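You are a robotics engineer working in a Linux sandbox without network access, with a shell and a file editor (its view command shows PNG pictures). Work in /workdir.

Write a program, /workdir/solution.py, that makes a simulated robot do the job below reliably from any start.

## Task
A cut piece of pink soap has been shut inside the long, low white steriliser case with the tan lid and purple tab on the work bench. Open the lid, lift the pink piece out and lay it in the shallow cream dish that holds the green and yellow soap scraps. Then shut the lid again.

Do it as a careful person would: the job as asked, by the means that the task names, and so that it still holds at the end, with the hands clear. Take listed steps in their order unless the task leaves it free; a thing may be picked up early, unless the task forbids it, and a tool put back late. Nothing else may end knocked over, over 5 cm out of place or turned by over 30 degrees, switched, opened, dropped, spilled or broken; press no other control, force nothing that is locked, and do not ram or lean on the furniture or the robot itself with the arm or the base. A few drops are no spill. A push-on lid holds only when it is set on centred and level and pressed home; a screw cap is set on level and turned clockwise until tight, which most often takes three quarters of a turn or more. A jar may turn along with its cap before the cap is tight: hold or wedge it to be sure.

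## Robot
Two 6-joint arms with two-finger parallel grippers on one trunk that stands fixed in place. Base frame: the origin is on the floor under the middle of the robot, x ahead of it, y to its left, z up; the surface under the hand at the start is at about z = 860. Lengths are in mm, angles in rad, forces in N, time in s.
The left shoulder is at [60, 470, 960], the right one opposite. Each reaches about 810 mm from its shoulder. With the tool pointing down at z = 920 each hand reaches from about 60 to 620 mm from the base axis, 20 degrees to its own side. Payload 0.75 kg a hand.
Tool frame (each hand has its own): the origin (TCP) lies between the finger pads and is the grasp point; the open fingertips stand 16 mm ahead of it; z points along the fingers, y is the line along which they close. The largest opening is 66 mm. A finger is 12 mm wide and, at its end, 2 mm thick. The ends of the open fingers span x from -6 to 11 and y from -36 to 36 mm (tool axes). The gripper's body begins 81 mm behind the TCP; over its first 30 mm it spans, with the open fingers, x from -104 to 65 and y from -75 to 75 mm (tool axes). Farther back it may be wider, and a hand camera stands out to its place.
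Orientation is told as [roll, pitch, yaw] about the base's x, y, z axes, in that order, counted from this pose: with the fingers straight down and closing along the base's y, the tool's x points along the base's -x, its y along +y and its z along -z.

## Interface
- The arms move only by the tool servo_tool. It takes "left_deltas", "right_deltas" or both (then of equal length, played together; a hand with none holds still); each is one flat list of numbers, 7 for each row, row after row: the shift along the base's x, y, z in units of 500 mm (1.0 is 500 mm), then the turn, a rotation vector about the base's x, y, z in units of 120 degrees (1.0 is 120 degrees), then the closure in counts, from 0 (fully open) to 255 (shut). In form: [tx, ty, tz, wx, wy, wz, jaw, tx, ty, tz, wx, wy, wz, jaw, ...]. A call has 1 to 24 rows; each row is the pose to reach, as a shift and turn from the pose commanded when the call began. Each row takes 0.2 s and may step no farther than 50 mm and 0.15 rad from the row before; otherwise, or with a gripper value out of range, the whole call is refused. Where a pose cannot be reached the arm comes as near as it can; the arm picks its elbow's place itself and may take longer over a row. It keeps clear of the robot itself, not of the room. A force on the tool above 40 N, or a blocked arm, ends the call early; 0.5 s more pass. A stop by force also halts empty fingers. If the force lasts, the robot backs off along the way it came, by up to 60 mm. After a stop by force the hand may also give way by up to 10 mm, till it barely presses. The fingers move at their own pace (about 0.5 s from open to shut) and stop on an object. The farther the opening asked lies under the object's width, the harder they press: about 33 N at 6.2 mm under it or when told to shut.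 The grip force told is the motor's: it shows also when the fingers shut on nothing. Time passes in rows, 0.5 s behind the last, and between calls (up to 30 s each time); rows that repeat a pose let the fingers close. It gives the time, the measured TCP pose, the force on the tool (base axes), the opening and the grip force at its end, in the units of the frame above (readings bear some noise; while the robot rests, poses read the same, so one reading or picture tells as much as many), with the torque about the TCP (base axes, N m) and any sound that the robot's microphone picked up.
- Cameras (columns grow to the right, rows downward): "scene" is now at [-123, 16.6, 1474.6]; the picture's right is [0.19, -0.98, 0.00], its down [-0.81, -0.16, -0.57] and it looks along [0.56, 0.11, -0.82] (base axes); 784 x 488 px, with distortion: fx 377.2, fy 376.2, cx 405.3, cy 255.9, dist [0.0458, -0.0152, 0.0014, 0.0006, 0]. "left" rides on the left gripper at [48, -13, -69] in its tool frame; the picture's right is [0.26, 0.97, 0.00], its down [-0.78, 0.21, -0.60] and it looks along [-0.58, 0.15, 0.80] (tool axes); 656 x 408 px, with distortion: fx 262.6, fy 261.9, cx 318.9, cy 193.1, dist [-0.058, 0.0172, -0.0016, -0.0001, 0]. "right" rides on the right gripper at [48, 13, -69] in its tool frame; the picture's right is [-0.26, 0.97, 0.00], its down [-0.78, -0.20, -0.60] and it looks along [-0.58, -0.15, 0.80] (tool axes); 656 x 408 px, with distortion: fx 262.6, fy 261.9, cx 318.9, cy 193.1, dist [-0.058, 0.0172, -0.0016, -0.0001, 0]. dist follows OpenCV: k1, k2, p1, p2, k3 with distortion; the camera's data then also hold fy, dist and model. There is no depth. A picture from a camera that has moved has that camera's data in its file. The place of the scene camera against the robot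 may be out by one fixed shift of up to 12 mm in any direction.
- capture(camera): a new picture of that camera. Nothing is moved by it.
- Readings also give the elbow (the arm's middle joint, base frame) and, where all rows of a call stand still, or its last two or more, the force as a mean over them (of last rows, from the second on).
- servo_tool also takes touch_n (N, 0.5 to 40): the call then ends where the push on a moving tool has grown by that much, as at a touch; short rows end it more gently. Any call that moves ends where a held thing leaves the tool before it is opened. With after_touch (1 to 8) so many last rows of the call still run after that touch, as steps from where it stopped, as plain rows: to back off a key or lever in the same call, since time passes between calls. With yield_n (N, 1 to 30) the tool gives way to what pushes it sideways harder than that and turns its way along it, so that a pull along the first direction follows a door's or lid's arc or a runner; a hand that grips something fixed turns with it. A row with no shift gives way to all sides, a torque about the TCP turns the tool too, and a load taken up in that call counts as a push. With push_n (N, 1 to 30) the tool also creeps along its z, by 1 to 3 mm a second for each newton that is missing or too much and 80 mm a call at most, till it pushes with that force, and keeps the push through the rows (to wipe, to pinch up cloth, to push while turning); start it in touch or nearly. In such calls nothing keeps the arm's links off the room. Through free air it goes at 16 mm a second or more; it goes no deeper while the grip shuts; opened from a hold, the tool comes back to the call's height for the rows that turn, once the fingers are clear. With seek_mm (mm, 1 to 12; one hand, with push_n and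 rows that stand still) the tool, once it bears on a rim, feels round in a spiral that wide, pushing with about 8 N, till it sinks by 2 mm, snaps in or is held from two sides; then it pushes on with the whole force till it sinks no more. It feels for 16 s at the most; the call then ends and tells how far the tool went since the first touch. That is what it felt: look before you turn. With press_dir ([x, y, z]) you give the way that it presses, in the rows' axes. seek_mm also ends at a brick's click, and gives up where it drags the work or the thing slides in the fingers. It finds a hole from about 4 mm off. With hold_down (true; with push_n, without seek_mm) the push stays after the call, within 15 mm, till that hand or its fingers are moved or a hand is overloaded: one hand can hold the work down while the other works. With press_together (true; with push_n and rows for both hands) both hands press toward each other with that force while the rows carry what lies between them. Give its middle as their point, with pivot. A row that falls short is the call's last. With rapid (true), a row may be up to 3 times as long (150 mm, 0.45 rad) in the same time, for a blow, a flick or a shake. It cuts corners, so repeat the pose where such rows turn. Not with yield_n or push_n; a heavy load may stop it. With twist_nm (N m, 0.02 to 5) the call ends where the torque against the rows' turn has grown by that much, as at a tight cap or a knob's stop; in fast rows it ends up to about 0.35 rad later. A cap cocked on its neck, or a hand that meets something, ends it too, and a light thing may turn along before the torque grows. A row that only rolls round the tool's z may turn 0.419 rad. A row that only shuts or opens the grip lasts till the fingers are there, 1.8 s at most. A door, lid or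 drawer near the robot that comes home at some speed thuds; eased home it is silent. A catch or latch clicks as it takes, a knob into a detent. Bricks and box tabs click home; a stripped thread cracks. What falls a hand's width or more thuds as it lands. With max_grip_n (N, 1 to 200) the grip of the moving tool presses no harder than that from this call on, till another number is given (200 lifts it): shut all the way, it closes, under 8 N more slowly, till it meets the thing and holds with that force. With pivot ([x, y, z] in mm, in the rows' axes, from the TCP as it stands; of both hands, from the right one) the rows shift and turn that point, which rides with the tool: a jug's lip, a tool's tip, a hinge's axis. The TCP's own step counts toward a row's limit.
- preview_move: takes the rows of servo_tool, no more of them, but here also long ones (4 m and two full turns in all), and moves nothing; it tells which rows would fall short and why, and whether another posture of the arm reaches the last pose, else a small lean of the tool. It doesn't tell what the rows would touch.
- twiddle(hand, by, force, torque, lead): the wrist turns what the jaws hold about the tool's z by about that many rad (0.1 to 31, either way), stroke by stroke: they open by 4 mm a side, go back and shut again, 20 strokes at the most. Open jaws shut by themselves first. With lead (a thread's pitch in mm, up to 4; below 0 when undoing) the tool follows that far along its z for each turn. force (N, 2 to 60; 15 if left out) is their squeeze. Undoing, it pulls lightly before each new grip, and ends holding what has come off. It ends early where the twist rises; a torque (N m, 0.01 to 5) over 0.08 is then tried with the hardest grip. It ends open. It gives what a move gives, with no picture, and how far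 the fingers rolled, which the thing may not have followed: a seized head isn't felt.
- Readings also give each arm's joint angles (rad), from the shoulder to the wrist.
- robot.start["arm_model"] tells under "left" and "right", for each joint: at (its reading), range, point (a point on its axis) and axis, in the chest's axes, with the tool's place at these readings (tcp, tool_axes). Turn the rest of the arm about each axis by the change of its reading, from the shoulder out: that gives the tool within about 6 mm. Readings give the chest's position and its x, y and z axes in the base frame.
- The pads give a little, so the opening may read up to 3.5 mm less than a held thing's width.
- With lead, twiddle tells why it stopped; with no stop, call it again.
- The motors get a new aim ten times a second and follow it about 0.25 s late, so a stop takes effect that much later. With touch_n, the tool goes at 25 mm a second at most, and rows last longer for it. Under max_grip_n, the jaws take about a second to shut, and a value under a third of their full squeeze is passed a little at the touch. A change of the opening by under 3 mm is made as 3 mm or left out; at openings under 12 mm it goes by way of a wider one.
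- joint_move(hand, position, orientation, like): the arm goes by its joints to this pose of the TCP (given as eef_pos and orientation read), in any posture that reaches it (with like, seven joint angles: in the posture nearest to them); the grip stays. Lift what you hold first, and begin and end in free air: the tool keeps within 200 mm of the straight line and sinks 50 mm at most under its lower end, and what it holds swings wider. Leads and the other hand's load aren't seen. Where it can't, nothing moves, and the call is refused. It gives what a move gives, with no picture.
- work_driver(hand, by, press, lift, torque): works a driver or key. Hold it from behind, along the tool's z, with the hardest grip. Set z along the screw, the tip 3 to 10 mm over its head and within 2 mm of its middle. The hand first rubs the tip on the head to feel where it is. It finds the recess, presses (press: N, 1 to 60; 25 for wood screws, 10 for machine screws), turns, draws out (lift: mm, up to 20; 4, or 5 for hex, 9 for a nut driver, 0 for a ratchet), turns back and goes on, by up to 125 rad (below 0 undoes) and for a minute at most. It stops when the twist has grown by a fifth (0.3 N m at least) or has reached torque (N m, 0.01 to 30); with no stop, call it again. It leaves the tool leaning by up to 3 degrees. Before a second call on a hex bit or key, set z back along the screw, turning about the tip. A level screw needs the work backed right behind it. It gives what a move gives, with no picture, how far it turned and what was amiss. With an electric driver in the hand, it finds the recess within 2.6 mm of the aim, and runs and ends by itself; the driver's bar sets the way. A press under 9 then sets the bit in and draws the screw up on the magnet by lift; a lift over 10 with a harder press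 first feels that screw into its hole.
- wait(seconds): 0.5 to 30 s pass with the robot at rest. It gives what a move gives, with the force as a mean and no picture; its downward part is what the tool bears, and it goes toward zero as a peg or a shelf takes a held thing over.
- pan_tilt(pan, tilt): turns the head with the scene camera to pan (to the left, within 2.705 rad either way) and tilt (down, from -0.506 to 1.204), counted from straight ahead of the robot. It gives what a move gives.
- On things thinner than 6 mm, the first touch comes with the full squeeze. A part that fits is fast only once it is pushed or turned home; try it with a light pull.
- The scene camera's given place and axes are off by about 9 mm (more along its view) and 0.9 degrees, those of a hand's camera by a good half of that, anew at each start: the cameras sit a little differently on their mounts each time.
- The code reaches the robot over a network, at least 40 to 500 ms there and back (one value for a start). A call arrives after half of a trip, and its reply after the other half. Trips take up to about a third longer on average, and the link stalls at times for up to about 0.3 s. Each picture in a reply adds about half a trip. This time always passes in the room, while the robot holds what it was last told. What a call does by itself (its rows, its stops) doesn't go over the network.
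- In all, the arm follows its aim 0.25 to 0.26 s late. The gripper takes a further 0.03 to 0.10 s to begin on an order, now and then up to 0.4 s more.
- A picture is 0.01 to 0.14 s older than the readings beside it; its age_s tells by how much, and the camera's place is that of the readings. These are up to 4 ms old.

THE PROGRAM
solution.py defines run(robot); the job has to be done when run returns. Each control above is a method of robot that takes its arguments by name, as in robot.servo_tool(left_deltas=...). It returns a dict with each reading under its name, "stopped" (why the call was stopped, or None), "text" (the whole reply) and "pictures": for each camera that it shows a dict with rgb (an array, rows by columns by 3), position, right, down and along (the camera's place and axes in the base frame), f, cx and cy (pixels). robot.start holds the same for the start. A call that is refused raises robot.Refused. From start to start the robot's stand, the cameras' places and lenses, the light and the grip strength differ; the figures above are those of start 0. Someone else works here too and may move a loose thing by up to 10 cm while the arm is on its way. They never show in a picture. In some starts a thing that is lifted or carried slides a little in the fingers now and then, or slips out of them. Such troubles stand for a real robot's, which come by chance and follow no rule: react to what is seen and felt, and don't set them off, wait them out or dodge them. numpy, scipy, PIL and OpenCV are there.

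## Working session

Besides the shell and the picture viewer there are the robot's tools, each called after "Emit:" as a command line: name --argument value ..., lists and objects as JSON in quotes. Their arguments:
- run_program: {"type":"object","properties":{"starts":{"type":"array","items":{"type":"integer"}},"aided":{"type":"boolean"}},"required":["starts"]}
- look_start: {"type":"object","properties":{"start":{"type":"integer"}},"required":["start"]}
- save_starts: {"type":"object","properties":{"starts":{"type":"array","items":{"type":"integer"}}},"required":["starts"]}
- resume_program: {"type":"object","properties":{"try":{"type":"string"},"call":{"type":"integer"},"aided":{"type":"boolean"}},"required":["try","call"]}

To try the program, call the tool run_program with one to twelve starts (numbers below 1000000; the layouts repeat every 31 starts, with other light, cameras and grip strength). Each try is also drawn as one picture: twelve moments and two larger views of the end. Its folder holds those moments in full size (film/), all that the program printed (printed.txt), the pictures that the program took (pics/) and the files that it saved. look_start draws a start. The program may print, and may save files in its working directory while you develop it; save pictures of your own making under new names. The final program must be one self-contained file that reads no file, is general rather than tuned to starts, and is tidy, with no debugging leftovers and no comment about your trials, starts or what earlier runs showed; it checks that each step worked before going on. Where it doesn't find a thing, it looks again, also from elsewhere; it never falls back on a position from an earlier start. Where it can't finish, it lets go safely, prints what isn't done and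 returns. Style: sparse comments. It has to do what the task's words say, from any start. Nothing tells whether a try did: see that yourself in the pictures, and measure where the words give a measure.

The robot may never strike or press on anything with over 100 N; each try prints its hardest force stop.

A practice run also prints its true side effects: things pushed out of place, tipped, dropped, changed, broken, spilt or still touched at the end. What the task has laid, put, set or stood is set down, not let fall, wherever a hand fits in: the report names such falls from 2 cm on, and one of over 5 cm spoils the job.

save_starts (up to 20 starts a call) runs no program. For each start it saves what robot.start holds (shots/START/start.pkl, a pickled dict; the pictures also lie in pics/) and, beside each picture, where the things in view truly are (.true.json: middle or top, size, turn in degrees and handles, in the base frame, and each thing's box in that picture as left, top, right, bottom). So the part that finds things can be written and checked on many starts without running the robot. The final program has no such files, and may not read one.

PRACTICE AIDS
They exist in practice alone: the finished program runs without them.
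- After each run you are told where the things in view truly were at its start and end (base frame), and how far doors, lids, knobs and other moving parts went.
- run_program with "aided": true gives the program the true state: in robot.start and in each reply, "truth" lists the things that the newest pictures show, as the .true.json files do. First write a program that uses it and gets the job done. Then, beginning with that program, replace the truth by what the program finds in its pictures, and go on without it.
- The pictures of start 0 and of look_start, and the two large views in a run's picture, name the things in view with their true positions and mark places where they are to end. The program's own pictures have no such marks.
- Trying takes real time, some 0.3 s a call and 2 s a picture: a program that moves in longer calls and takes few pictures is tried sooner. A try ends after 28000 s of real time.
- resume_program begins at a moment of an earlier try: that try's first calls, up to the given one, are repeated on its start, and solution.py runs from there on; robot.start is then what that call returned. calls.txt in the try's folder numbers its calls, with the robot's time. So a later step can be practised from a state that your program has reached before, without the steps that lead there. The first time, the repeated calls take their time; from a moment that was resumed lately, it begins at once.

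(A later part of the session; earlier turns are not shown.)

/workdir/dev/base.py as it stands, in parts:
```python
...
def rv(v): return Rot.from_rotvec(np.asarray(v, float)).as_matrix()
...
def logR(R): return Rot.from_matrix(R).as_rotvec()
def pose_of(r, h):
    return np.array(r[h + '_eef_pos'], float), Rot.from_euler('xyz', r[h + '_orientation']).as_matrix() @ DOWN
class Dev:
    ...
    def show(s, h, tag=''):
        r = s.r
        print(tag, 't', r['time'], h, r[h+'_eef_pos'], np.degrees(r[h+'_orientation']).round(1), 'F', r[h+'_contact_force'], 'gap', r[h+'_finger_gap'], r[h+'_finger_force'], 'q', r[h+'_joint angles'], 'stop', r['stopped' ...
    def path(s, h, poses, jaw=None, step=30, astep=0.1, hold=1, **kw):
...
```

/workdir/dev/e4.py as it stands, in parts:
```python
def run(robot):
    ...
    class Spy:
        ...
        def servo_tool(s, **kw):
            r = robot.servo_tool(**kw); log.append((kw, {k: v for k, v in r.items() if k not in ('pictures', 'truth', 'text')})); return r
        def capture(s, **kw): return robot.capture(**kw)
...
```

View /workdir/view/m.png

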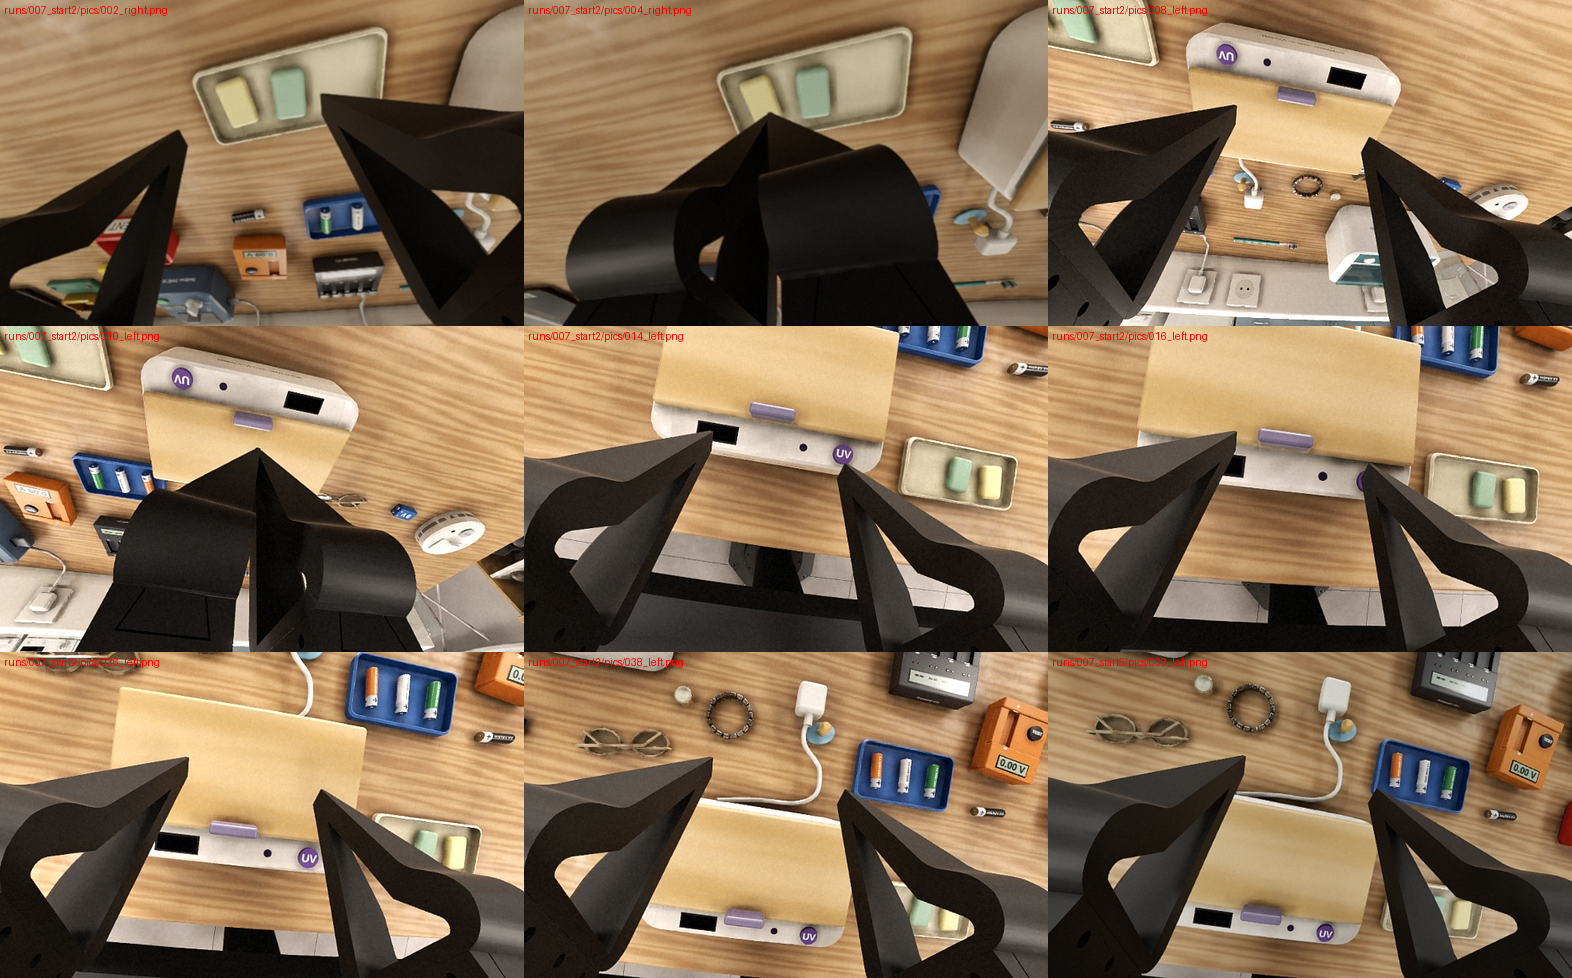

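```bash
cd /workdir; cat > dev/kin.py <<'EOF'
import sys; sys.path.insert(0,'/workdir/dev')
from base import *
J=[0,1,3,4,5,6]
class Chain:
    def __init__(s, start, h):
        m=start['arm_model'][h]; c=np.array(start['chest position']); 
        s.at=np.array(m['at'])[J]; s.pt=np.array(m['point'])[J]+c; ax=np.array(m['axis'])[J]; s.ax=ax/np.linalg.norm(ax,axis=1)[:,None]
        s.tcp=np.array(m['tcp'])+c; s.R=Rot.from_matrix(np.array(m['tool_axes']).T).as_matrix()
    def fk(s,q):
        R=np.eye(3); t=np.zeros(3); A=[];P=[]
        for a,p,d in zip(s.ax,s.pt,q-s.at):
            A.append(R@a);P.append(R@p+t); Ri=rv(a*d); t=t+R@(p-Ri@p); R=R@Ri
        p=R@s.tcp+t; A=np.array(A)
        return p,R@s.R,np.vstack([np.cross(A,p-np.array(P)).T,A.T])
    def ik(s,p,R,q):
        q=q.copy()
        for i in range(30):
            a,B,Jm=s.fk(q); e=np.r_[p-a,logR(R@B.T)]; q+=np.clip(np.linalg.solve(Jm,e),-.3,.3)
            if np.abs(e).max()<1e-5: break
        return q
EOF
cat > dev/fric.py <<'EOF'
from kin import *
import glob
np.set_printoptions(precision=1,suppress=True,linewidth=200)
for f in ['runs/007_start2/log.pkl','runs/007_start3/log.pkl']:
    log,st=pickle.load(open(f,'rb')); h='left'; ch=Chain(st,h)
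    p,R=pose_of(st,h); q=np.array(st[h+'_joint angles'])[J]; qc=q.copy(); print(f,p)
    for kw,r in log:
        if h+'_deltas' not in kw: continue
        a=np.array(kw[h+'_deltas'][-7:]); p=p+a[:3]*500; R=rv(a[3:6]*np.radians(120))@R
        q1=np.array(r[h+'_joint angles'])[J]; pm,Rm=pose_of(r,h); q1=ch.ik(pm,Rm,q1); qc1=ch.ik(p,R,q1)
        a,B,Jm=ch.fk(np.array(r[h+'_joint angles'])[J]); tau=Jm.T@np.r_[np.array(r[h+'_contact_force'])/1000,r[h+'_wrist_torque']]
        print('dq',(q1-q)*1000,'lag',(qc1-q1)*1000,'tau',tau*10,'fk %.1f'%np.linalg.norm(a-pm)); q=q1; qc=qc1
EOF
python3 dev/fric.py
```

```text
runs/007_start2/log.pkl [ 258.4  133.2 1155.6]
dq [-207.6  425.1 -437.8   -0.9    5.4 -208.5] lag [ -2.3  26.5 -43.7   1.5  17.1  -1.7] tau [ 4.4 39.1 70.5  0.9 61.2  0.2] fk 0.5
dq [ -1.8  34.6 -54.9   4.6  18.7  -2. ] lag [ -1.9  19.7 -32.6  -1.5  13.   -0.5] tau [  5.5 -11.2  -6.1   1.1   1.8   1. ] fk 0.3
dq [  253.4  -394.6   899.9  -552.7  -703.6 -2757.4] lag [  0.3 -44.1  33.3 -17.4 -52.6  10.9] tau [ 16.5  -1.6 -56.5  -6.8 -40.9   0.5] fk 0.2
dq [-0.3 -2.6  4.4  0.6 -4.3 -3.7] lag [  0.6 -41.5  28.8 -18.  -48.3  14.6] tau [ 11.8   1.  -47.9  -6.2 -34.8   0.5] fk 0.2
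dq [ -57.5    1.3  120.3  -46.4 -219.3   39. ] lag [ -4.4  -6.3  27.7 -22.6 -51.1  20.8] tau [ 11.7 -24.3 -34.9  -3.8 -12.3   0.6] fk 0.6
dq [-163.8  104.4 -221.3  289.7  163.4 -310. ] lag [ -3.4  -1.9   7.7  -1.3 -37.    2.2] tau [-12.2  17.2  64.1   3.4  40.8  -0.2] fk 0.7
dq [ 110.8   -0.8   43.1 -167.   -25.1  200.4] lag [  5.5 -41.2  28.  -16.  -47.   20.2] tau [ 14.5  -3.8 -59.5  -6.  -42.6   0.3] fk 0.6
dq [  5.7 -31.3  -3.7   8.3  14.6 -42.3] lag [  3.9 -49.8  25.9  -9.8 -52.8  14.2] tau [  9.8  31.3   2.4   3.7 -11.4  -0.3] fk 0.9
dq [ -15.5  -88.5   -0.    39.5   81.8 -120.6] lag [ -0.8 -46.9  21.5  -7.1 -42.6  11.4] tau [ 4.  38.6 20.8  6.  -5.5  0. ] fk 0.6
dq [ 11.9  32.8  -5.   -9.9 -66.9 119.1] lag [  2.   -4.6  19.2  -9.6 -53.8  12.5] tau [-14.7   9.3  42.4   3.6  32.8   0.3] fk 0.8
dq [  7.2  46.7  -2.3 -26.5 -18.3  -6.7] lag [  4.2  -0.   20.9 -14.3 -48.5  12.6] tau [ -8.3 -18.   -3.9  -2.9   8.6   0.4] fk 0.3
dq [  62.8  -57.2  190.5  -58.9 -197.8  181.5] lag [  6.1 -42.8  29.4 -25.4 -46.4  31.6] tau [ 12.3  -4.4 -59.   -7.1 -37.2   0.3] fk 0.7
dq [ -80.2    2.5 -166.4   92.   185.8 -209.3] lag [ -1.9  -5.1  15.4  -6.5 -42.3  15. ] tau [-13.   18.8  64.2   6.5  39.2   0.1] fk 0.8
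dq [  5.8  42.   -1.9 -42.6   0.3  26.1] lag [  4.   -5.1  21.2  -9.5 -51.3  14.2] tau [-11.5  -5.2  23.1   1.6  23.9  -0. ] fk 0.4
dq [ 11.7   0.5  20.8  65.  -19.    8.5] lag [  2.2 -40.5  29.8  -2.1 -49.2  12. ] tau [ 14.1  -3.5 -54.6  -5.5 -37.8  -0.4] fk 0.7
dq [  19.2   16.3  -69.  -101.4   74.9   32.9] lag [  1.3  -2.3   7.6  -8.7 -36.8   8.7] tau [-27.8  16.6  62.7   5.7  41.   -0. ] fk 0.5
dq [-16.    1.1  42.8  37.3 -61.8 -35.8] lag [ -5.  -24.   29.5  -9.3 -48.2   8.9] tau [ 10.4 -20.1 -45.3  -7.4 -23.3  -0.3] fk 0.4
dq [-38.2 -66.1  55.8 102.1 -31.6 -24. ] lag [ -4.9 -45.3  33.2  -5.2 -50.1   7.7] tau [ 22.9  -2.4 -59.5  -2.5 -42.1  -0.5] fk 0.9
dq [  40.    -0.2   10.4 -128.9  -19.9   50.1] lag [  1.3 -35.7  35.8 -13.3 -51.7  14.8] tau [ 11.6 -12.6 -52.   -6.  -30.8   0.1] fk 0.6
dq [ -87.5  132.3 -203.1   62.9   60.2 -132.2] lag [ -7.5  -9.9  18.9  -0.7 -46.4   4.7] tau [-8.1 22.  67.2  8.4 43.3 -0.1] fk 0.9
dq [-134.9  385.8 -768.8   62.7  297.9 -275.4] lag [ -2.6 -47.9  94.9   0.8 -81.   22.2] tau [-20.   38.6  63.5   0.8  65.9   0.3] fk 0.5
runs/007_start3/log.pkl [ 257.6  134.3 1155.3]
dq [-127.   238.7 -115.4    3.7 -124.3 -128.9] lag [ -1.5  11.1 -16.6  -5.8  -5.2  -1. ] tau [ 1.7 27.1 64.   1.1 49.4  0. ] fk 0.4
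dq [ -4.6   3.1  -2.5  -2.9 -23.   -3.4] lag [  0.2  18.5 -29.7  -5.8  11.9   0.9] tau [-0.  18.5 45.   0.1 36.3  0.6] fk 0.4
dq [  282.2  -240.7   600.1  -569.6  -493.9 -2728. ] lag [  3.6 -41.8  36.2 -17.9 -49.5  10.3] tau [ 15.5  -1.4 -49.8  -6.  -34.1   0.6] fk 0.4
dq [-0.6 -1.2  2.4 -0.1 -2.  -4. ] lag [  4.2 -40.6  33.8 -17.8 -47.5  14.4] tau [ 17.5  -2.9 -51.2  -6.  -34.    0.2] fk 0.5
dq [ -57.3   -2.9  147.5  -55.1 -230.9   42. ] lag [ -2.8  -8.5  31.5 -22.4 -47.4  26.6] tau [  3.3 -20.  -27.4  -5.7  -6.9   0.4] fk 0.9
dq [ -43.3   48.5 -111.   112.3   51.2  -27.7] lag [ -3.2  -5.3  13.1 -11.6 -38.   15.6] tau [-8.9 18.  58.2  9.1 30.7 -0.2] fk 0.8
dq [ -14.2    2.5  -52.2   31.2   83.5 -190.3] lag [ -4.4 -13.4  19.5  -5.1 -47.7   8.3] tau [-10.8  17.8  52.6   6.8  28.   -0.5] fk 0.5
dq [ -0.1   0.1  12.1  -4.  -16.1  61.7] lag [ -0.4 -28.2  32.2 -12.1 -51.4  15.7] tau [ 11.9 -13.6 -44.7  -4.9 -24.2  -0. ] fk 0.6
dq [ -0.2  23.8  18.8 -43.4   4.6  58.5] lag [  0.6   2.   17.9 -13.1 -33.   19.4] tau [ -0.2 -26.6 -28.2  -6.   -8.9   0.1] fk 0.7
dq [ 22.4   6.8 -42.7  48.8  23.9  -6.5] lag [ -1.2  -3.6   8.6  -7.6 -38.1   9. ] tau [-13.2  17.7  58.2   7.3  33.6  -0.1] fk 1.1
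dq [-19.3  -0.4   6.1 -10.3 -32.9 -41.3] lag [ -3.3 -38.4  26.2 -11.6 -43.8  11.7] tau [ 18.2  -3.3 -54.4  -3.7 -36.4   0.8] fk 0.5
dq [ -45.3  -36.4   -1.3   43.9    3.4 -156.1] lag [ -4.4 -41.1  16.4  -2.7 -42.7   8.8] tau [ 3.7 34.2 20.9  5.9 -1.5  0.4] fk 0.4
dq [ 48.5  -9.8   2.5 -69.1  -1.1 168.1] lag [  1.5 -38.5  29.3 -16.  -41.3  16.9] tau [ 13.1  -1.8 -45.2  -4.5 -33.3   0.2] fk 0.6
dq [ -3.   -0.8  11.7  24.    0.7 -24.6] lag [ -4.6 -33.7  32.7 -10.  -49.9  12.6] tau [ 16.4  -7.2 -47.   -5.1 -30.5  -0.1] fk 0.7
dq [  39.3   -1.2   22.7 -109.7    4.6  -32.1] lag [  0.  -13.8  25.4 -14.  -33.5   9.7] tau [  3.8 -13.4 -24.   -3.4 -14.6   1.2] fk 0.5
dq [ -0.3   1.2  36.6  69.7 -16.2  96.7] lag [ -3.2 -31.5  33.4 -10.8 -52.2  16.6] tau [ 15.3  -4.5 -43.8  -6.2 -27.2  -0.6] fk 0.3
dq [-30.5  -0.4 -29.   21.3  -2.1 -29.4] lag [ -4.4 -28.9  16.8 -10.3 -44.5  13.2] tau [-1.9 31.7 40.6  9.  12.6  0.5] fk 0.7
dq [  -0.2   19.5   -0.4 -152.7 -156.2   36.1] lag [ -1.3  -5.8  18.3 -23.8 -51.   26.7] tau [-11.1   2.   31.6   5.9  25.4   0.5] fk 0.7
dq [ -25.5    0.9  -65.1  200.4  216.7 -147.8] lag [ -6.3 -15.4  15.2  -3.6 -42.6   7.9] tau [-6.1 17.9 42.5  6.3 20.4  0.1] fk 0.6
dq [-80.6  66.1 -84.1   2.  -46.1 -29.9] lag [ -5.8  -6.9  13.1  -5.2 -52.3   5.3] tau [-9.7 16.  57.8  8.2 41.1 -0.1] fk 0.8
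dq [-141.9  230.4 -478.7   49.5  136.6 -245.9] lag [ -4.  -17.1  31.9  -0.1 -55.1  11. ] tau [-19.2  35.8  72.5   4.7  53.3  -0.1] fk 0.8
```

```bash
cd /workdir; cat > dev/fric.py <<'EOF'
from kin import *
from scipy.optimize import least_squares
np.set_printoptions(precision=1,suppress=True,linewidth=200)
for f in [f'runs/007_start{s}/log.pkl' for s in (1,2,3,5)]:
    log,st=pickle.load(open(f,'rb')); h='left'; ch=Chain(st,h)
    L=[(kw,r) for kw,r in log if h+'_deltas' in kw][4:-2]
    Q=[ch.ik(*pose_of(r,h),np.array(r[h+'_joint angles'])[J]) for kw,r in L]
    def sim(x,show=False):
        p,R=pose_of(L[0][1],h); p=p+x[:3]; R=rv(x[3:6]/1000)@R; dl=x[6:12]/1000; sag=x[12:]/1000; out=[]
        for i in range(1,len(L)):
            rows=np.array(L[i][0][h+'_deltas']).reshape(-1,7); q=Q[i-1].copy()
            for a in rows:
                qc=ch.ik(p+a[:3]*500,rv(a[3:6]*np.radians(120))@R,q)+sag; q=np.clip(q,qc-dl,qc+dl)
            p=p+a[:3]*500; R=rv(a[3:6]*np.radians(120))@R; out.append((q-Q[i])*1000)
            if show: print((Q[i]-Q[i-1])*1000,out[-1],len(rows))
        return np.r_[np.ravel(out),x[12:]*.1]
    s=least_squares(sim,np.r_[np.zeros(6),4,20,11,6,8,4,np.zeros(6)],diff_step=None,x_scale=1,max_nfev=12,loss='soft_l1')
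    print(f,'off',s.x[:6],'delta',s.x[6:12],'sag',s.x[12:],'rms',s.fun[:-6].reshape(-1,6).std(0))
sim(s.x,True)
EOF
time python3 dev/fric.py
```

```text
runs/007_start1/log.pkl off [  6.9  -0.4   8.6 -30.  -21.   -0.1] delta [ 2.5 19.9  8.   3.5  2.9  3.8] sag [ 7.6  7.2 14.2  5.  12.4 -0.8] rms [1.7 2.6 3.6 2.3 2.6 3.7]
runs/007_start2/log.pkl off [ 0.7  0.6 -2.8  1.7  1.2 -0.2] delta [ 3.2 22.7 11.7  1.5  3.9  0.4] sag [-2.  12.7  5.3 -2.2 -1.7 -1. ] rms [1.7 1.7 2.9 2.8 3.8 3.9]
runs/007_start3/log.pkl off [ 1.1  3.8  3.1 -8.6  1.5  5.4] delta [ 2.6 16.6  6.6  2.7  6.2  2.4] sag [ 6.9 22.6  6.5 -8.  -2.7  6.9] rms [0.9 2.1 3.7 1.2 3.4 1.2]
runs/007_start5/log.pkl off [  7.8   4.7   3.6 -17.7 -16.7   9.6] delta [ 3.  17.6  8.2  4.4  4.4  4.5] sag [14.7 23.2  0.1  0.6 15.3 -1.2] rms [1.4 1.9 3.6 2.9 2.8 2.7]
[-164.2  111.3 -237.3  284.1  177.4 -298.6] [ 0.9  0.8 -0.  -1.5 -1.2 -1.7] 4
[ 114.1  -13.8   68.4 -170.2  -49.4  206.1] [-0.6  0.7 -6.2  2.9  6.5 -6.1] 4
[  2.  -29.1  -8.2  14.   18.3 -54.9] [-2.  -1.8 -3.4  0.2  2.6  0.2] 2
[ -17.8  -84.2  -14.7   38.8  100.7 -117. ] [ 0.4  5.2 -6.3 -1.6  4.6 -0.3] 4
[ 11.7  43.6 -11.7  -3.9 -74.4 110.2] [-0.6 -0.2  5.1  3.9 -0.1 -2.1] 3
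[ 10.4  39.2   3.  -32.8 -17.9   3.9] [ 1.2  0.3 -0.7 -0.4  1.3 -3.6] 3
[  64.   -72.   207.6  -58.6 -198.3  186.7] [-0.1  0.7  0.2 -0.5  0.  -0. ] 3
[ -84.7   24.5 -184.2   98.2  186.5 -221.1] [ 1.1 -1.   3.5 -5.1 -3.2  4.2] 4
[  9.7  32.   -0.2 -48.6  -7.2  23.5] [-0.2 -2.   0.4  1.5 -0.4  1.2] 2
[10.8  0.1 27.3 65.6 -5.7 13.7] [-3.2 -1.7  7.3  0.6 -4.7  0.3] 3
[ 13.6  17.1 -68.4 -94.8  62.8  29.1] [ 1.3  1.7 -0.  -4.3 -0.2  2.9] 3
[ -8.2   1.3  47.4  13.  -60.2 -14.9] [-1.9 -1.3 -0.1  4.  -0.4 -2.7] 3
[-42.  -71.3  50.7 124.8 -30.6 -46.1] [-2.1 -0.5 -0.3  4.5  2.2  2.3] 3
[  38.8   -2.1   11.6 -124.1  -20.1   52.5] [ 1.1  2.1  2.2 -2.7 -1.7  2.6] 4
real	1m28.757s
user	1m27.942s
sys	0m0.170s
```

```bash
cd /workdir; cat > dev/finger.py <<'EOF'
from kin import *
import glob
from scipy.optimize import least_squares
from scipy import ndimage as ndi
from PIL import Image
np.set_printoptions(precision=2,suppress=True,linewidth=200)
def proj(j,C,R,P):
    q=(np.atleast_2d(P)-C)@R; x=q[:,0]/q[:,2]; y=q[:,1]/q[:,2]; k1,k2,p1,p2,k3=j['dist']; r=x*x+y*y; g=1+k1*r+k2*r*r+k3*r**3
    return np.c_[j['f']*(x*g+2*p1*x*y+p2*(r+2*x*x))+j['cx'], j['fy']*(y*g+p1*(r+2*y*y)+2*p2*x*y)+j['cy']]
items=[]
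def add(pic,st,h,key):
    p,R=pose_of(st,h); Rc=Rot.from_matrix(np.array([pic['right'],pic['down'],pic['along']]).T).as_matrix()
    items.append(dict(j=pic,C=R.T@(pic['position']-p),R=R.T@Rc,gap=st[h+'_finger_gap'],key=key,L=np.log(pic['rgb'].astype(np.float32).max(2)+25)))
for s in range(34):
    st=pickle.load(open(f'shots/{s}/start.pkl','rb'))
    for h in('left','right'): add(st['pictures'][h],st,h,(s,h))
for s in (1,2,3,5):
    for n in('l0','l1','l2','l4','r0','r1'):
        d=pickle.load(open(f'runs/007_start{s}/{n}.pkl','rb')); h='left' if n[0]=='l' else 'right'; add(d['pic'],d['state'],h,(s,h))
for h in('left','right'): print(h,np.mean([i['C'] for i in items if i['key'][1]==h],0),np.std([i['C'] for i in items if i['key'][1]==h],0),np.mean([i['R'] for i in items if i['key'][1]==h],0).T.round(4).tolist())
keys=sorted({i['key'] for i in items}); X=np.zeros((len(keys),6))
m=np.array([6,-6,16,2,.35,.45,0,0,0.])
def lines(m,gap):
    xa,xb,z,th,sx,sy,ix,iy,dy=m; out=[]; t=np.linspace(0,1,12)[:,None]
    for s in(-1,1):
        g=gap/2+dy
        out.append((np.array([xa,s*(g+th),z])+(2+t*20)*np.array([sx,s*sy,-1]),np.array([-1,-s,0.])))
        if gap>30:
            out.append((np.array([xa-1.5,s*g,z])+t[::2]*np.array([xb-xa+3,0,0]),np.array([0,s,-1.])))
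            out.append((np.array([xb,s*g,z])+(2+t*38)*np.array([ix,s*iy,-1]),np.array([1,s,0.])))
    return out
def pr(it,x,P): return proj(it['j'],it['C']+x[:3],rv(x[3:]/100)@it['R'],P)
for rng in(25,15,8,4,3,2):
    M=[]
    for it in items:
        x=X[keys.index(it['key'])]; Q=[];N=[];K=[]
        for P,inw in lines(m,it['gap']):
            p=pr(it,x,P); t=np.gradient(p,axis=0); t/=np.linalg.norm(t,axis=1)[:,None]; n=np.c_[t[:,1],-t[:,0]]; n*=-np.sign(((pr(it,x,P+inw*.1)-p)*n).sum())
            s=np.arange(-rng-2,rng+2.1,.25); G=p[:,None]+n[:,None]*s[None,:,None]; pf=ndi.map_coordinates(it['L'],[G[...,1],G[...,0]],order=1); pf=pf if rng>5 else np.exp(pf)/100
            g=ndi.gaussian_filter1d(pf,4,axis=1,order=1); k=g.argmax(1); Q.append(p+n*s[k][:,None]);N.append(n);K.append((g.max(1)>.015)&(k>0)&(k<len(s)-1))
        M.append([np.concatenate(a) for a in(Q,N,K)])
    def res(z):
        XX=z[9:].reshape(-1,6); out=[(((pr(it,XX[keys.index(it['key'])],np.concatenate([l[0] for l in lines(z[:9],it['gap'])]))-q)*n).sum(1))[k] for it,(q,n,k) in zip(items,M)]
        return np.concatenate(out+[(XX/[3,3,3,.5,.5,.5]).ravel()*.6,(z[:9]-[6,-6,16,2,.35,.45,0,0,0])*[.1,.1,.1,.1,1,1,1,1,.1]])
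    from scipy.sparse import lil_matrix
    n=sum(k.sum() for _,_,k in M); S=lil_matrix((n+X.size+9,9+X.size)); a=0
    for it,(_,_,k) in zip(items,M):
        i=keys.index(it['key']); S[a:a+k.sum(),:9]=1; S[a:a+k.sum(),9+6*i:15+6*i]=1; a+=k.sum()
    for i in range(X.size): S[a+i,9+i]=1
    for i in range(9): S[a+X.size+i,i]=1
    r=least_squares(res,np.r_[m,X.ravel()],jac_sparsity=S,loss='soft_l1',f_scale=1,x_scale='jac',max_nfev=25); m=r.x[:9]; X=r.x[9:].reshape(-1,6)
    print(rng,m,np.median(np.abs(r.fun[:n])),X.mean(0),X.std(0))
pickle.dump(dict(zip(keys,X)),open('dev/mounts.pkl','wb'))
for s in(0,1,2,3,5): print(s,X[keys.index((s,'left'))],X[keys.index((s,'right'))])
EOF
time python3 dev/finger.py
```

```text
left [ 47.74 -12.57 -69.55] [0.68 0.7  0.23] [[0.2561, 0.9667, 0.0002], [-0.7759, 0.2056, -0.5965], [-0.5766, 0.1526, 0.8026]]
right [ 47.71  12.43 -69.89] [0.68 0.6  0.41] [[-0.2559, 0.9667, 0.0001], [-0.7759, -0.2054, -0.5965], [-0.5766, -0.1527, 0.8026]]
25 [ 6.34 -4.41 16.24  0.6   0.27  0.14 -0.2   0.03  0.74] 0.6319631709388859 [-0.17  0.13 -0.63 -0.19 -0.9  -0.14] [3.37 1.76 5.64 1.4  1.29 2.28]
15 [ 8.48 -1.29 14.26  1.02  0.22  0.32 -0.33  0.08 -0.57] 0.18437952672402935 [-0.38  0.04 -0.17 -0.29 -0.03 -0.15] [3.98 3.32 5.18 1.06 0.49 1.25]
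8 [ 8.62 -1.42 15.01  0.35  0.21  0.4  -0.33  0.08 -0.3 ] 0.17191844453334054 [-0.21 -0.09 -0.2  -0.41 -0.   -0.16] [4.09 3.26 5.23 1.11 0.36 1.13]
4 [ 8.68 -1.73 15.64 -0.02  0.21  0.42 -0.32  0.08 -0.16] 0.17241900157759044 [-0.11 -0.08 -0.17 -0.39  0.   -0.18] [4.11 3.31 5.17 1.07 0.36 1.22]
3 [ 8.77 -1.57 15.34  0.09  0.2   0.43 -0.33  0.08 -0.29] 0.21313939763556614 [-0.13 -0.11 -0.13 -0.41 -0.   -0.18] [4.1  3.37 5.11 1.17 0.38 1.23]
2 [ 8.86 -1.39 15.04  0.32  0.2   0.42 -0.33  0.08 -0.4 ] 0.21232245861175403 [-0.11 -0.1  -0.13 -0.4   0.01 -0.16] [4.11 3.34 5.09 1.14 0.38 1.2 ]
0 [ 2.57  1.66 -2.28 -0.2  -0.15 -0.09] [-3.    2.87  7.88 -0.63 -0.34 -0.54]
1 [-6.88  1.29  4.55 -0.65 -0.74 -0.34] [ 8.49 -6.3   2.39 -1.15  0.45 -0.06]
2 [ 4.95 -0.09 -5.16  0.6   1.01  0.14] [-2.07  1.1  -0.51 -1.04 -0.01  0.35]
3 [ 3.17 -5.08 -4.02 -0.79 -0.5   0.1 ] [-3.6  -8.56 -2.35 -8.66  0.12 -8.99]
5 [ 5.31 -6.66 -5.24 -1.39 -0.73 -0.77] [-5.49 -1.42  7.75 -1.05  0.35 -0.15]
real	1m7.440s
user	1m6.594s
sys	0m0.636s
```

```bash
mkdir -p /workdir/src && cd /workdir && cat > src/a_geometry.py <<'EOF'
"""Open the steriliser, move the pink soap piece to the scrap dish and shut the lid.

Lengths are in mm. Angles are in degrees, except joint angles and rotation vectors.
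"""
from dataclasses import dataclass, replace
from itertools import product
from typing import Callable

import cv2
import numpy as np
from scipy import ndimage
from scipy.spatial.transform import Rotation

BENCH = 860.0
HANDS = ("left", "right")
DOWN = np.diag([-1.0, 1.0, -1.0])

# The case's frame: origin in the middle of its top, x toward the hinge, z up.
CASE_HALF = np.array([75.0, 117.5])
CASE_HEIGHT = 74.0
HINGE = np.array([74.0, 0.0, 4.0])
DISPLAY = np.array([-59.0, 50.0, 0.3])
BUTTON = np.array([-59.0, -75.0, 4.0])
WELL_MIDDLE = np.array([14.0, 0.0, -56.5])
WELL_HALF = np.array([50.0, 103.0])
TAB_WIDTH = 40.0

SOAP_HALF = np.array([24.0, 15.0, 5.5])
DISH_HALF = np.array([85.0, 40.0])
DISH_RIM = 14.0
DISH_FLOOR = 3.0


class Trouble(Exception):
    """A step could not be done."""


# ---------------------------------------------------------------- geometry

def spin(vector):
    return cv2.Rodrigues(np.asarray(vector, float))[0]


def spin_between(start, end):
    return Rotation.from_matrix(end @ start.T).as_rotvec()


def about(axis, degrees):
    return spin(np.eye(3)["xyz".index(axis)] * np.radians(degrees))


def wrap(degrees, period=360.0):
    return (degrees + period / 2) % period - period / 2


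@dataclass
class Pose:
    p: np.ndarray
    R: np.ndarray

    def out(self, points):
        return np.asarray(points, float) @ self.R.T + self.p

    def into(self, points):
        return (np.asarray(points, float) - self.p) @ self.R

    def __matmul__(self, other):
        return Pose(self.out(other.p), self.R @ other.R)

    def shifted(self, shift):
        return Pose(self.p + shift, self.R)

    def backed(self, distance):
        return self.shifted(-distance * self.R[:, 2])

    @property
    def yaw(self):
        return np.degrees(np.arctan2(self.R[1, 0], self.R[0, 0]))


def level(x, y, z, yaw):
    return Pose(np.array([x, y, z], float), about("z", yaw))


def hinged(angle):
    turn = about("y", angle)
    return Pose(HINGE - turn @ HINGE, turn)


def rounded_box(middle, half, radius):
    steps = np.radians([0, 30, 60, 90])
    ball = np.array([(np.cos(u) * np.cos(v), np.sin(u) * np.cos(v), np.sin(v))
                     for u in steps for v in steps])
    corner = np.asarray(half) - radius + radius * ball
    return np.concatenate([middle + corner * signs for signs in product((-1, 1), repeat=3)])


def rounded_ring(middle, half, radius):
    steps = np.radians(np.linspace(0, 90, 7))
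    corner = np.asarray(half) - radius + radius * np.c_[np.cos(steps), np.sin(steps)]
    ring = np.concatenate([corner * signs for signs in product((-1, 1), repeat=2)])
    return np.c_[ring, np.zeros(len(ring))] + middle


def box_distance(points, middle, half):
    beyond = np.abs(points - middle) - half
    return np.linalg.norm(np.maximum(beyond, 0), axis=-1) + np.minimum(beyond.max(-1), 0)

EOF
cat > src/b_vision.py <<'EOF'

# ---------------------------------------------------------------- vision

class View:
    """A picture with its lens, its camera's pose and its colour channels."""

    def __init__(self, picture):
        self.rgb = np.asarray(picture["rgb"], np.float32)
        axes = np.array([picture[key] for key in ("right", "down", "along")], float).T
        self.eye = Pose(np.array(picture["position"], float), Rotation.from_matrix(axes).as_matrix())
        self.focal = np.array([picture["f"], picture.get("fy", picture["f"])], float)
        self.centre = np.array([picture["cx"], picture["cy"]], float)
        self.dist = np.array(picture.get("dist", np.zeros(5)), float)
        self.free = np.ones(self.rgb.shape[:2], np.uint8)
        self.tool = None
        red, green, blue = cv2.GaussianBlur(self.rgb, (0, 0), 0.6).transpose(2, 0, 1)
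        total = red + green + blue + 30
        self.channels = {
            "dark": -np.sqrt(total / 200),
            "violet": -green / 150,
            "blue": 5 * (blue - red) / total,
            "tan": 5 * (red - blue) / total,
        }

    def project(self, points, eye=None):
        local = (eye or self.eye).into(points)
        depth = np.maximum(local[..., 2], 5.0)
        x, y = np.clip(local[..., 0] / depth, -4, 4), np.clip(local[..., 1] / depth, -4, 4)
        k1, k2, p1, p2, k3 = self.dist[:5]
        r2 = np.minimum(x * x + y * y, 3.0)
        gain = 1 + r2 * (k1 + r2 * (k2 + r2 * k3))
        bent = np.stack([x * gain + 2 * p1 * x * y + p2 * (r2 + 2 * x * x),
                         y * gain + 2 * p2 * x * y + p1 * (r2 + 2 * y * y)], -1)
        return bent * self.focal + self.centre

    def on_plane(self, pixels, z):
        flat = (np.asarray(pixels, float).reshape(-1, 1, 2) - self.centre) / self.focal
        flat = cv2.undistortPoints(flat, np.eye(3), self.dist).reshape(-1, 2)
        rays = np.c_[flat, np.ones(len(flat))] @ self.eye.R.T
        return self.eye.p + rays * ((z - self.eye.p[2]) / np.minimum(rays[:, 2:], -1e-3))

    @staticmethod
    def read(image, pixels, order=1):
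        return ndimage.map_coordinates(image, [pixels[..., 1], pixels[..., 0]], order=order, mode="nearest")

    def shows(self, pixels):
        limit = np.array(self.free.shape[::-1]) - 3
        return ((pixels > 2) & (pixels < limit)).all(-1) & (self.read(self.free, pixels, 0) > 0)

    def colours(self, points):
        pixels = self.project(points)
        pixels = pixels[self.shows(pixels)]
        return np.stack([self.read(self.rgb[..., c], pixels) for c in range(3)], -1)

    def blobs(self, mask, z):
        """Each patch of the mask as a rectangle at height z: middle, length, width, yaw, mask."""
        contours = cv2.findContours(mask.astype(np.uint8) & self.free, cv2.RETR_LIST, cv2.CHAIN_APPROX_NONE)[0]
        for contour in contours:
            if cv2.contourArea(contour, True) > -10:
                continue
            ground = self.on_plane(contour, z)[:, :2].astype(np.float32)
            middle, (length, width), yaw = cv2.minAreaRect(ground)
            if length < width:
                length, width, yaw = width, length, yaw + 90
            yield Blob(np.r_[middle, z], length, width, yaw, cv2.contourArea(ground))


@dataclass
class Blob:
    middle: np.ndarray
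    length: float
    width: float
    yaw: float
    area: float


@dataclass
class Part:
    """A convex solid that stands out in one channel; trusted picks the usable bits of its outline."""
    corners: np.ndarray
    channel: str
    trusted: Callable = None
    on_lid: bool = False
    spacing: float = 4.0


def outline(view, part, pose, eye):
    """Points on a part's silhouette (in its own frame), their pixels and outward normals."""
    pixels = view.project(pose.out(part.corners), eye)
    ring = cv2.convexHull(pixels.astype(np.float32), returnPoints=False)[:, 0]
    ring = np.r_[ring, ring[0]]
    run = np.r_[0, np.cumsum(np.linalg.norm(np.diff(pixels[ring], axis=0), axis=1))]
    count = int(np.clip(run[-1] / part.spacing, 12, 400))
    at = (np.arange(count) + 0.5) * run[-1] / count
    points, ahead = (np.stack([np.interp(s, run, part.corners[ring, c]) for c in range(3)], -1)
                     for s in (at, at + 0.1))
    here = view.project(pose.out(points), eye)
    normals = (view.project(pose.out(ahead), eye) - here)[:, ::-1] * [1, -1]
    normals /= np.linalg.norm(normals, axis=1, keepdims=True) + 1e-9
    normals *= np.sign(((here - pixels.mean(0)) * normals).sum())
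    keep = view.shows(here)
    if part.trusted:
        keep &= part.trusted(points)
    return points[keep], here[keep], normals[keep]


def edge_strength(view, part, pixels, normals, offsets):
    probes = pixels[:, None] + normals[:, None] * offsets[:, None]
    step = offsets[1] - offsets[0]
    profile = view.read(view.channels[part.channel], probes)
    drop = -ndimage.gaussian_filter1d(profile, 0.9 / step, axis=1, order=1) / step
    return drop * view.shows(probes)


@dataclass
class Fit:
    x: np.ndarray
    matched: list
    sampled: list

    def share(self, which=slice(None)):
        return np.sum(self.matched[which]) / max(np.sum(self.sampled[which]), 1)


def fit_outlines(view, parts, place, start, spread, reaches, prior=None):
    """Adjust x until the parts' outlines lie on edges; place(x, part) gives (pose, eye)."""
    x, spread = np.array(start, float), np.array(spread, float)
    prior = x.copy() if prior is None else np.array(prior, float)
    for reach in reaches:
        offsets = np.arange(-reach - 1.0, reach + 1.1, 0.25 if reach < 8 else 0.5)
        matches, sampled = [], []
        for part in parts:
            points, pixels, normals = outline(view, part, *place(x, part))
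            drop = edge_strength(view, part, pixels, normals, offsets)
            best = (drop * (1 - 0.4 * (offsets / offsets[-1]) ** 2)).argmax(1)
            good = (drop[np.arange(len(best)), best] > 0.02) & (best > 0) & (best < len(offsets) - 1)
            matches.append((points[good], (pixels + normals * offsets[best, None])[good], normals[good]))
            sampled.append(len(points))

        def misses(guess):
            found = []
            for part, (points, edges, normals) in zip(parts, matches):
                pose, eye = place(guess, part)
                found.append(((view.project(pose.out(points), eye) - edges) * normals).sum(1))
            return found

        scale = max(reach / 3, 0.7)
        miss = np.concatenate(misses(x))
        slope = np.stack([np.concatenate(misses(x + 0.01 * d)) - miss for d in np.diag(spread)], -1) / 0.01
        change = np.zeros(len(x))
        for _ in range(8):
            weight = 0.15 / (scale ** 2 + (miss + slope @ change) ** 2)
            change = -np.linalg.solve((slope.T * weight) @ slope + np.eye(len(x)),
                                      slope.T @ (weight * miss) + (x - prior) / spread)
        x = x + change * spread
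    return Fit(x, np.array([(np.abs(m) < 1.5).sum() for m in misses(x)]), np.array(sampled))


def finger(side, gap, back):
    """Corners of a finger in the tool frame, from its tip to so far behind the tip."""
    inner = gap / 2 - 0.4
    return np.array([(x, side * (inner + y), 15.3 - d) for d in (0, back) for x, y in (
        (8.9 + 0.2 * d, 0.08 * d), (8.9 + 0.2 * d, 0.3 + 0.42 * d), (-1.4 - 0.33 * d, 0.08 * d))])


def calibrate_mount(view, tool, gap):
    """The camera's true pose in the tool frame, from where it sees the open fingertips."""
    told = Pose(tool.into(view.eye.p), tool.R.T @ view.eye.R)
    parts = [Part(finger(side, gap, 45), "dark", lambda p: p[:, 2] > np.where(p[:, 0] > 0, -8, -25), spacing=3)
             for side in (-1, 1)]

    def place(x, _):
        return level(0, 0, 0, 0), Pose(told.p + x[:3], spin(np.radians(x[3:])) @ told.R)

    fits = [fit_outlines(view, parts, place, np.r_[shift, 0, 0, 0], [5, 5, 5, 0.4, 0.4, 0.4],
                         (20, 12, 7, 4, 2, 2), np.zeros(6))
            for shift in ((0, 0, 0), (6, 5, 0), (6, -5, 0), (-6, 5, 0), (-6, -5, 0))]
    best = max(fits, key=Fit.share)
    return place(best.x, None)[1], best.share()


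def mask_fingers(view, mount, gap):
    for side in (-1, 1):
        root = [(x, side * (gap / 2 + y), z) for x, y, z in ((22, 30, -22), (30, 45, -40), (-25, 5, -62), (25, 4, -62))]
        pixels = view.project(np.r_[finger(side, gap, 45), root], mount)
        hull = cv2.convexHull(pixels.astype(np.int32))
        cv2.fillConvexPoly(view.free, hull, 0)
        cv2.polylines(view.free, [hull], True, 0, 7)

EOF
cat > src/c_case.py <<'EOF'

DECK_PARTS = [
    Part(rounded_ring(DISPLAY, (9, 20), 0.1), "dark", spacing=2),
    Part(np.r_[rounded_ring(BUTTON, (10, 10), 10), rounded_ring(BUTTON - [0, 0, 4], (10, 10), 10)], "violet", spacing=2),
    Part(rounded_ring([-59, -35, 0.3], (4, 4), 4), "dark", spacing=2),
]
SHELL = np.concatenate([rounded_ring([0, 0, z], CASE_HALF - inset, 25 - inset)
                        for z, inset in ((0, 2.6), (-2.6, 0), (-71.4, 0), (-74, 2.6))])
LID_SLAB = rounded_box([16, 0, 4.6], [57.3, 113.4, 4.8], 3.7)
TAB = rounded_box([-37, 0, 18.8], [4.8, 20.2, 9.6], 4)


@dataclass
class Case:
    pose: Pose
    lid: float = 0.0

    @property
    def lid_pose(self):
        return self.pose @ hinged(self.lid)


def leaned(view, tilt):
    """The camera's pose if the hand, or the head, truly leans by so many degrees about x and y."""
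    turn = spin(np.radians([tilt[0], tilt[1], 0]))
    pivot = (view.tool or view.eye).p
    return Pose(pivot + turn @ (view.eye.p - pivot), turn @ view.eye.R)


def case_guesses(view):
    """Poses at which a black window and a purple knob lie as on the case's deck."""
    red, green, blue = cv2.GaussianBlur(view.rgb, (0, 0), 0.8).transpose(2, 0, 1)
    bright = (red + green + blue) / 3
    around = cv2.dilate(bright, np.ones((41, 41)))
    z = BENCH + CASE_HEIGHT
    windows = [b for b in view.blobs(bright < 0.3 * around, z) if 24 < b.length < 56 and 8 < b.width < 30]
    violet = (np.minimum(blue, 1.25 * red) - green) / (bright + 20) > 0.1
    knobs = [b for b in view.blobs(violet, z) if 11 < b.length < 36 and b.width > 6]
    for window, knob in product(windows, knobs):
        across = window.middle - knob.middle
        if 100 < np.linalg.norm(across) < 155:
            turn = about("z", np.degrees(np.arctan2(across[1], across[0])) - 90)
            middle = (window.middle + knob.middle - turn @ (DISPLAY + BUTTON)) / 2
            yield Pose(np.r_[middle[:2], z], turn)


def fit_case(view, guess, reaches):
    parts = DECK_PARTS + [Part(SHELL, "blue", lambda p: (p[:, 0] < -46) & (p[:, 2] > -66), spacing=3)]
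    lean = 3.0 if view.tool else 0.7

    def place(x, _):
        return level(*x[:4]), leaned(view, x[4:])

    return fit_outlines(view, parts, place, np.r_[guess.p, guess.yaw, 0, 0], [20, 20, 8, 8, lean, lean], reaches)


def find_case(view, expected=None):
    """The case's pose and the hand's lean, or None."""
    guesses = list(case_guesses(view)) + ([expected] if expected else [])
    fits = [fit_case(view, guess, (9, 6, 4, 3, 2, 2)) for guess in guesses]
    fits = [f for f in fits if f.share() > 0.6 and f.share(slice(3)) > 0.65 and np.sort(f.matched[:3])[1] >= 8]
    return max(fits, key=lambda f: f.matched.sum()) if fits else None
EOF
cat > dev/t.py <<'EOF'
import glob, pickle, json, sys, time
exec(''.join(open(f).read() for f in sorted(glob.glob('/workdir/src/[a-e]_*.py'))))
from PIL import Image
np.set_printoptions(precision=1,suppress=True,linewidth=200)
def tool_of(r,h): return Pose(np.array(r[h+'_eef_pos'],float),Rotation.from_euler('xyz',r[h+'_orientation']).as_matrix()@DOWN)
def handview(pic,st,h,mount=None):
    v=View(pic); t=tool_of(st,h); q=1
    if mount is None: mount,q=calibrate_mount(v,t,st[h+'_finger_gap'])
    v.tool=t; v.eye=t@mount; mask_fingers(v,mount,st[h+'_finger_gap']); return v,mount,q
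def draw(v,items,eye=None,k=1.0):
    z=v.rgb.astype(np.uint8).copy(); z[v.free==0]=z[v.free==0]//2+np.array([0,0,90],np.uint8); z=cv2.resize(z,None,fx=k,fy=k,interpolation=cv2.INTER_CUBIC)
    for pose,V in items: cv2.polylines(z,[((cv2.convexHull(v.project(pose.out(V),eye).astype(np.float32))+.5)*k*16-8).astype(np.int32)],True,(0,255,0),1,cv2.LINE_AA,4)
    return z
def sheet(T,cols,f='/workdir/view/z.png'):
    h=max(t.shape[0] for t in T); w=max(t.shape[1] for t in T); W=np.zeros((h*((len(T)+cols-1)//cols),w*cols,3),np.uint8)
    for i,t in enumerate(T): W[i//cols*h:i//cols*h+t.shape[0],i%cols*w:i%cols*w+t.shape[1]]=t
    Image.fromarray(W).save(f)
def truth(s,name):
    return [x for x in json.load(open(f'/workdir/shots/{s}/pics/000_scene.true.json'))['things'] if x['name']==name]
EOF
cat > dev/t1.py <<'EOF'
exec(open('dev/t.py').read())
T=[]
for s in (1,2,3,5):
    tr=np.array(truth(s,'uv steriliser box')[0]['centre'])+[0,0,37]; mount=None
    for n in('l0','l1','l2','l3','l4','l5'):
        d=pickle.load(open(f'runs/007_start{s}/{n}.pkl','rb')); t0=time.time()
        if n!='l1': _,m1,q=handview(d['pic'],d['state'],'left')
        v,mount,_=handview(d['pic'],d['state'],'left',mount); f=find_case(v)
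        print(s,n,m1.p,'%.2f'%q,'|',None if f is None else (f.x-np.r_[tr,0,0,0],f.matched,f.sampled),'%.1f'%(time.time()-t0))
        if s==3: T.append(draw(v,[(level(*f.x[:4]),V) for V in [p.corners for p in DECK_PARTS]+[SHELL,LID_SLAB,TAB]] if f else [],leaned(v,f.x[4:]) if f else None,.8))
sheet(T,3)
EOF
python3 dev/t1.py | sed 's/array//g'
```

```text
1 l0 [ 40.6 -10.5 -64.3] 1.00 | (([-1.4, -4.5,  0. , -2.1,  2.1, -1. ]), ([70, 48, 17, 49]), ([70, 48, 17, 49])) 0.8
1 l1 [ 40.6 -10.5 -64.3] 1.00 | (([-0.9, -5.4,  0.7, -2.1,  2.1, -1. ]), ([71, 49, 17, 49]), ([71, 49, 17, 49])) 0.1
1 l2 [ 40.5 -10.5 -64.4] 0.95 | None 0.4
1 l3 [ 40.4 -10.6 -64.5] 0.92 | None 0.3
1 l4 [ 40.5 -10.5 -64.3] 1.00 | (([-2.1, -0.2, -3.6, -1.3,  1.4, -1.3]), ([84, 42, 16, 88]), ([84, 42, 16, 88])) 0.4
1 l5 [ 40.5 -10.4 -64.4] 0.94 | (([-0.6,  2.4, -0.8, -1.6,  1.3,  0. ]), ([70, 37, 14, 96]), ([70, 37, 14, 97])) 0.5
2 l0 [ 52.8 -13.1 -73.7] 0.98 | (([ 0.3,  9.1, -0.4,  3.3,  1.6, -3.3]), ([66, 42, 15, 41]), ([66, 42, 15, 41])) 0.8
2 l1 [ 52.8 -13.1 -73.7] 0.98 | (([ 0.2,  8.5, -0. ,  3.2,  1.6, -3.5]), ([67, 43, 15, 42]), ([67, 43, 15, 42])) 0.2
2 l2 [ 52.9 -13.2 -73.7] 0.90 | (([-4.6, 16.5, -7.8,  4.9,  3.2, -1.2]), ([52, 32, 15, 13]), ([52, 32, 15, 13])) 0.6
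2 l3 [ 52.9 -13.1 -73.8] 0.83 | None 0.4
2 l4 [ 52.9 -13.2 -73.7] 0.97 | (([-1.4,  5.3, -4. ,  4.3,  2.1, -2.3]), ([61, 38, 16, 72]), ([61, 38, 16, 72])) 0.5
2 l5 [ 52.8 -13.1 -73.8] 0.94 | (([-1.2,  0.5, -4. ,  3. ,  3.9, -2.1]), ([65, 35, 13, 89]), ([65, 35, 13, 89])) 0.5
3 l0 [ 49.5 -16.5 -72.4] 1.00 | (([ 2.9, -1.8, -1.9, -2.3, -0.8, -0.4]), ([64, 42, 15, 40]), ([64, 42, 15, 40])) 0.7
3 l1 [ 49.5 -16.5 -72.4] 1.00 | (([ 2.3, -1.3, -1.9, -2.2, -0.7, -0.1]), ([65, 42, 15, 42]), ([65, 42, 15, 42])) 0.2
3 l2 [ 49.4 -16.4 -72.6] 0.98 | (([ 2.5, -1.9, -1.1, -1.7, -2.3,  0.5]), ([67, 33, 15, 22]), ([67, 33, 15, 22])) 0.6
3 l3 [ 49.5 -16.2 -72.8] 0.76 | None 0.4
3 l4 [ 49.4 -16.5 -72.5] 0.95 | None 0.4
3 l5 [ 49.5 -16.4 -72.6] 0.86 | (([ 0.9,  5.9, -2.8, -0.8, -1.7,  0.2]), ([62, 34, 13, 76]), ([62, 34, 13, 77])) 0.5
5 l0 [ 51.6 -17.3 -73.9] 1.00 | (([ 3.4,  7.4,  1.5,  0.6,  2.1, -4. ]), ([66, 44, 15, 43]), ([66, 44, 15, 43])) 0.9
5 l1 [ 51.6 -17.3 -73.9] 1.00 | (([ 3.1,  7.5,  1.6,  0.6,  2.2, -3.9]), ([66, 44, 16, 42]), ([66, 44, 16, 42])) 0.1
5 l2 [ 51.6 -17.3 -74.2] 0.87 | (([ 0.7, 16.6, -6.6,  3. ,  1.3, -2.9]), ([47, 40, 15, 17]), ([47, 40, 15, 17])) 0.5
5 l3 [ 51.6 -17.3 -74.2] 0.87 | None 0.5
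5 l4 [ 51.6 -17.3 -74.1] 0.95 | None 0.3
5 l5 [ 51.7 -17.2 -74.3] 0.95 | (([ 2.8,  5.5, -4. ,  1.4,  2.1, -2.7]), ([67, 35, 13, 80]), ([67, 35, 13, 80])) 0.5
```

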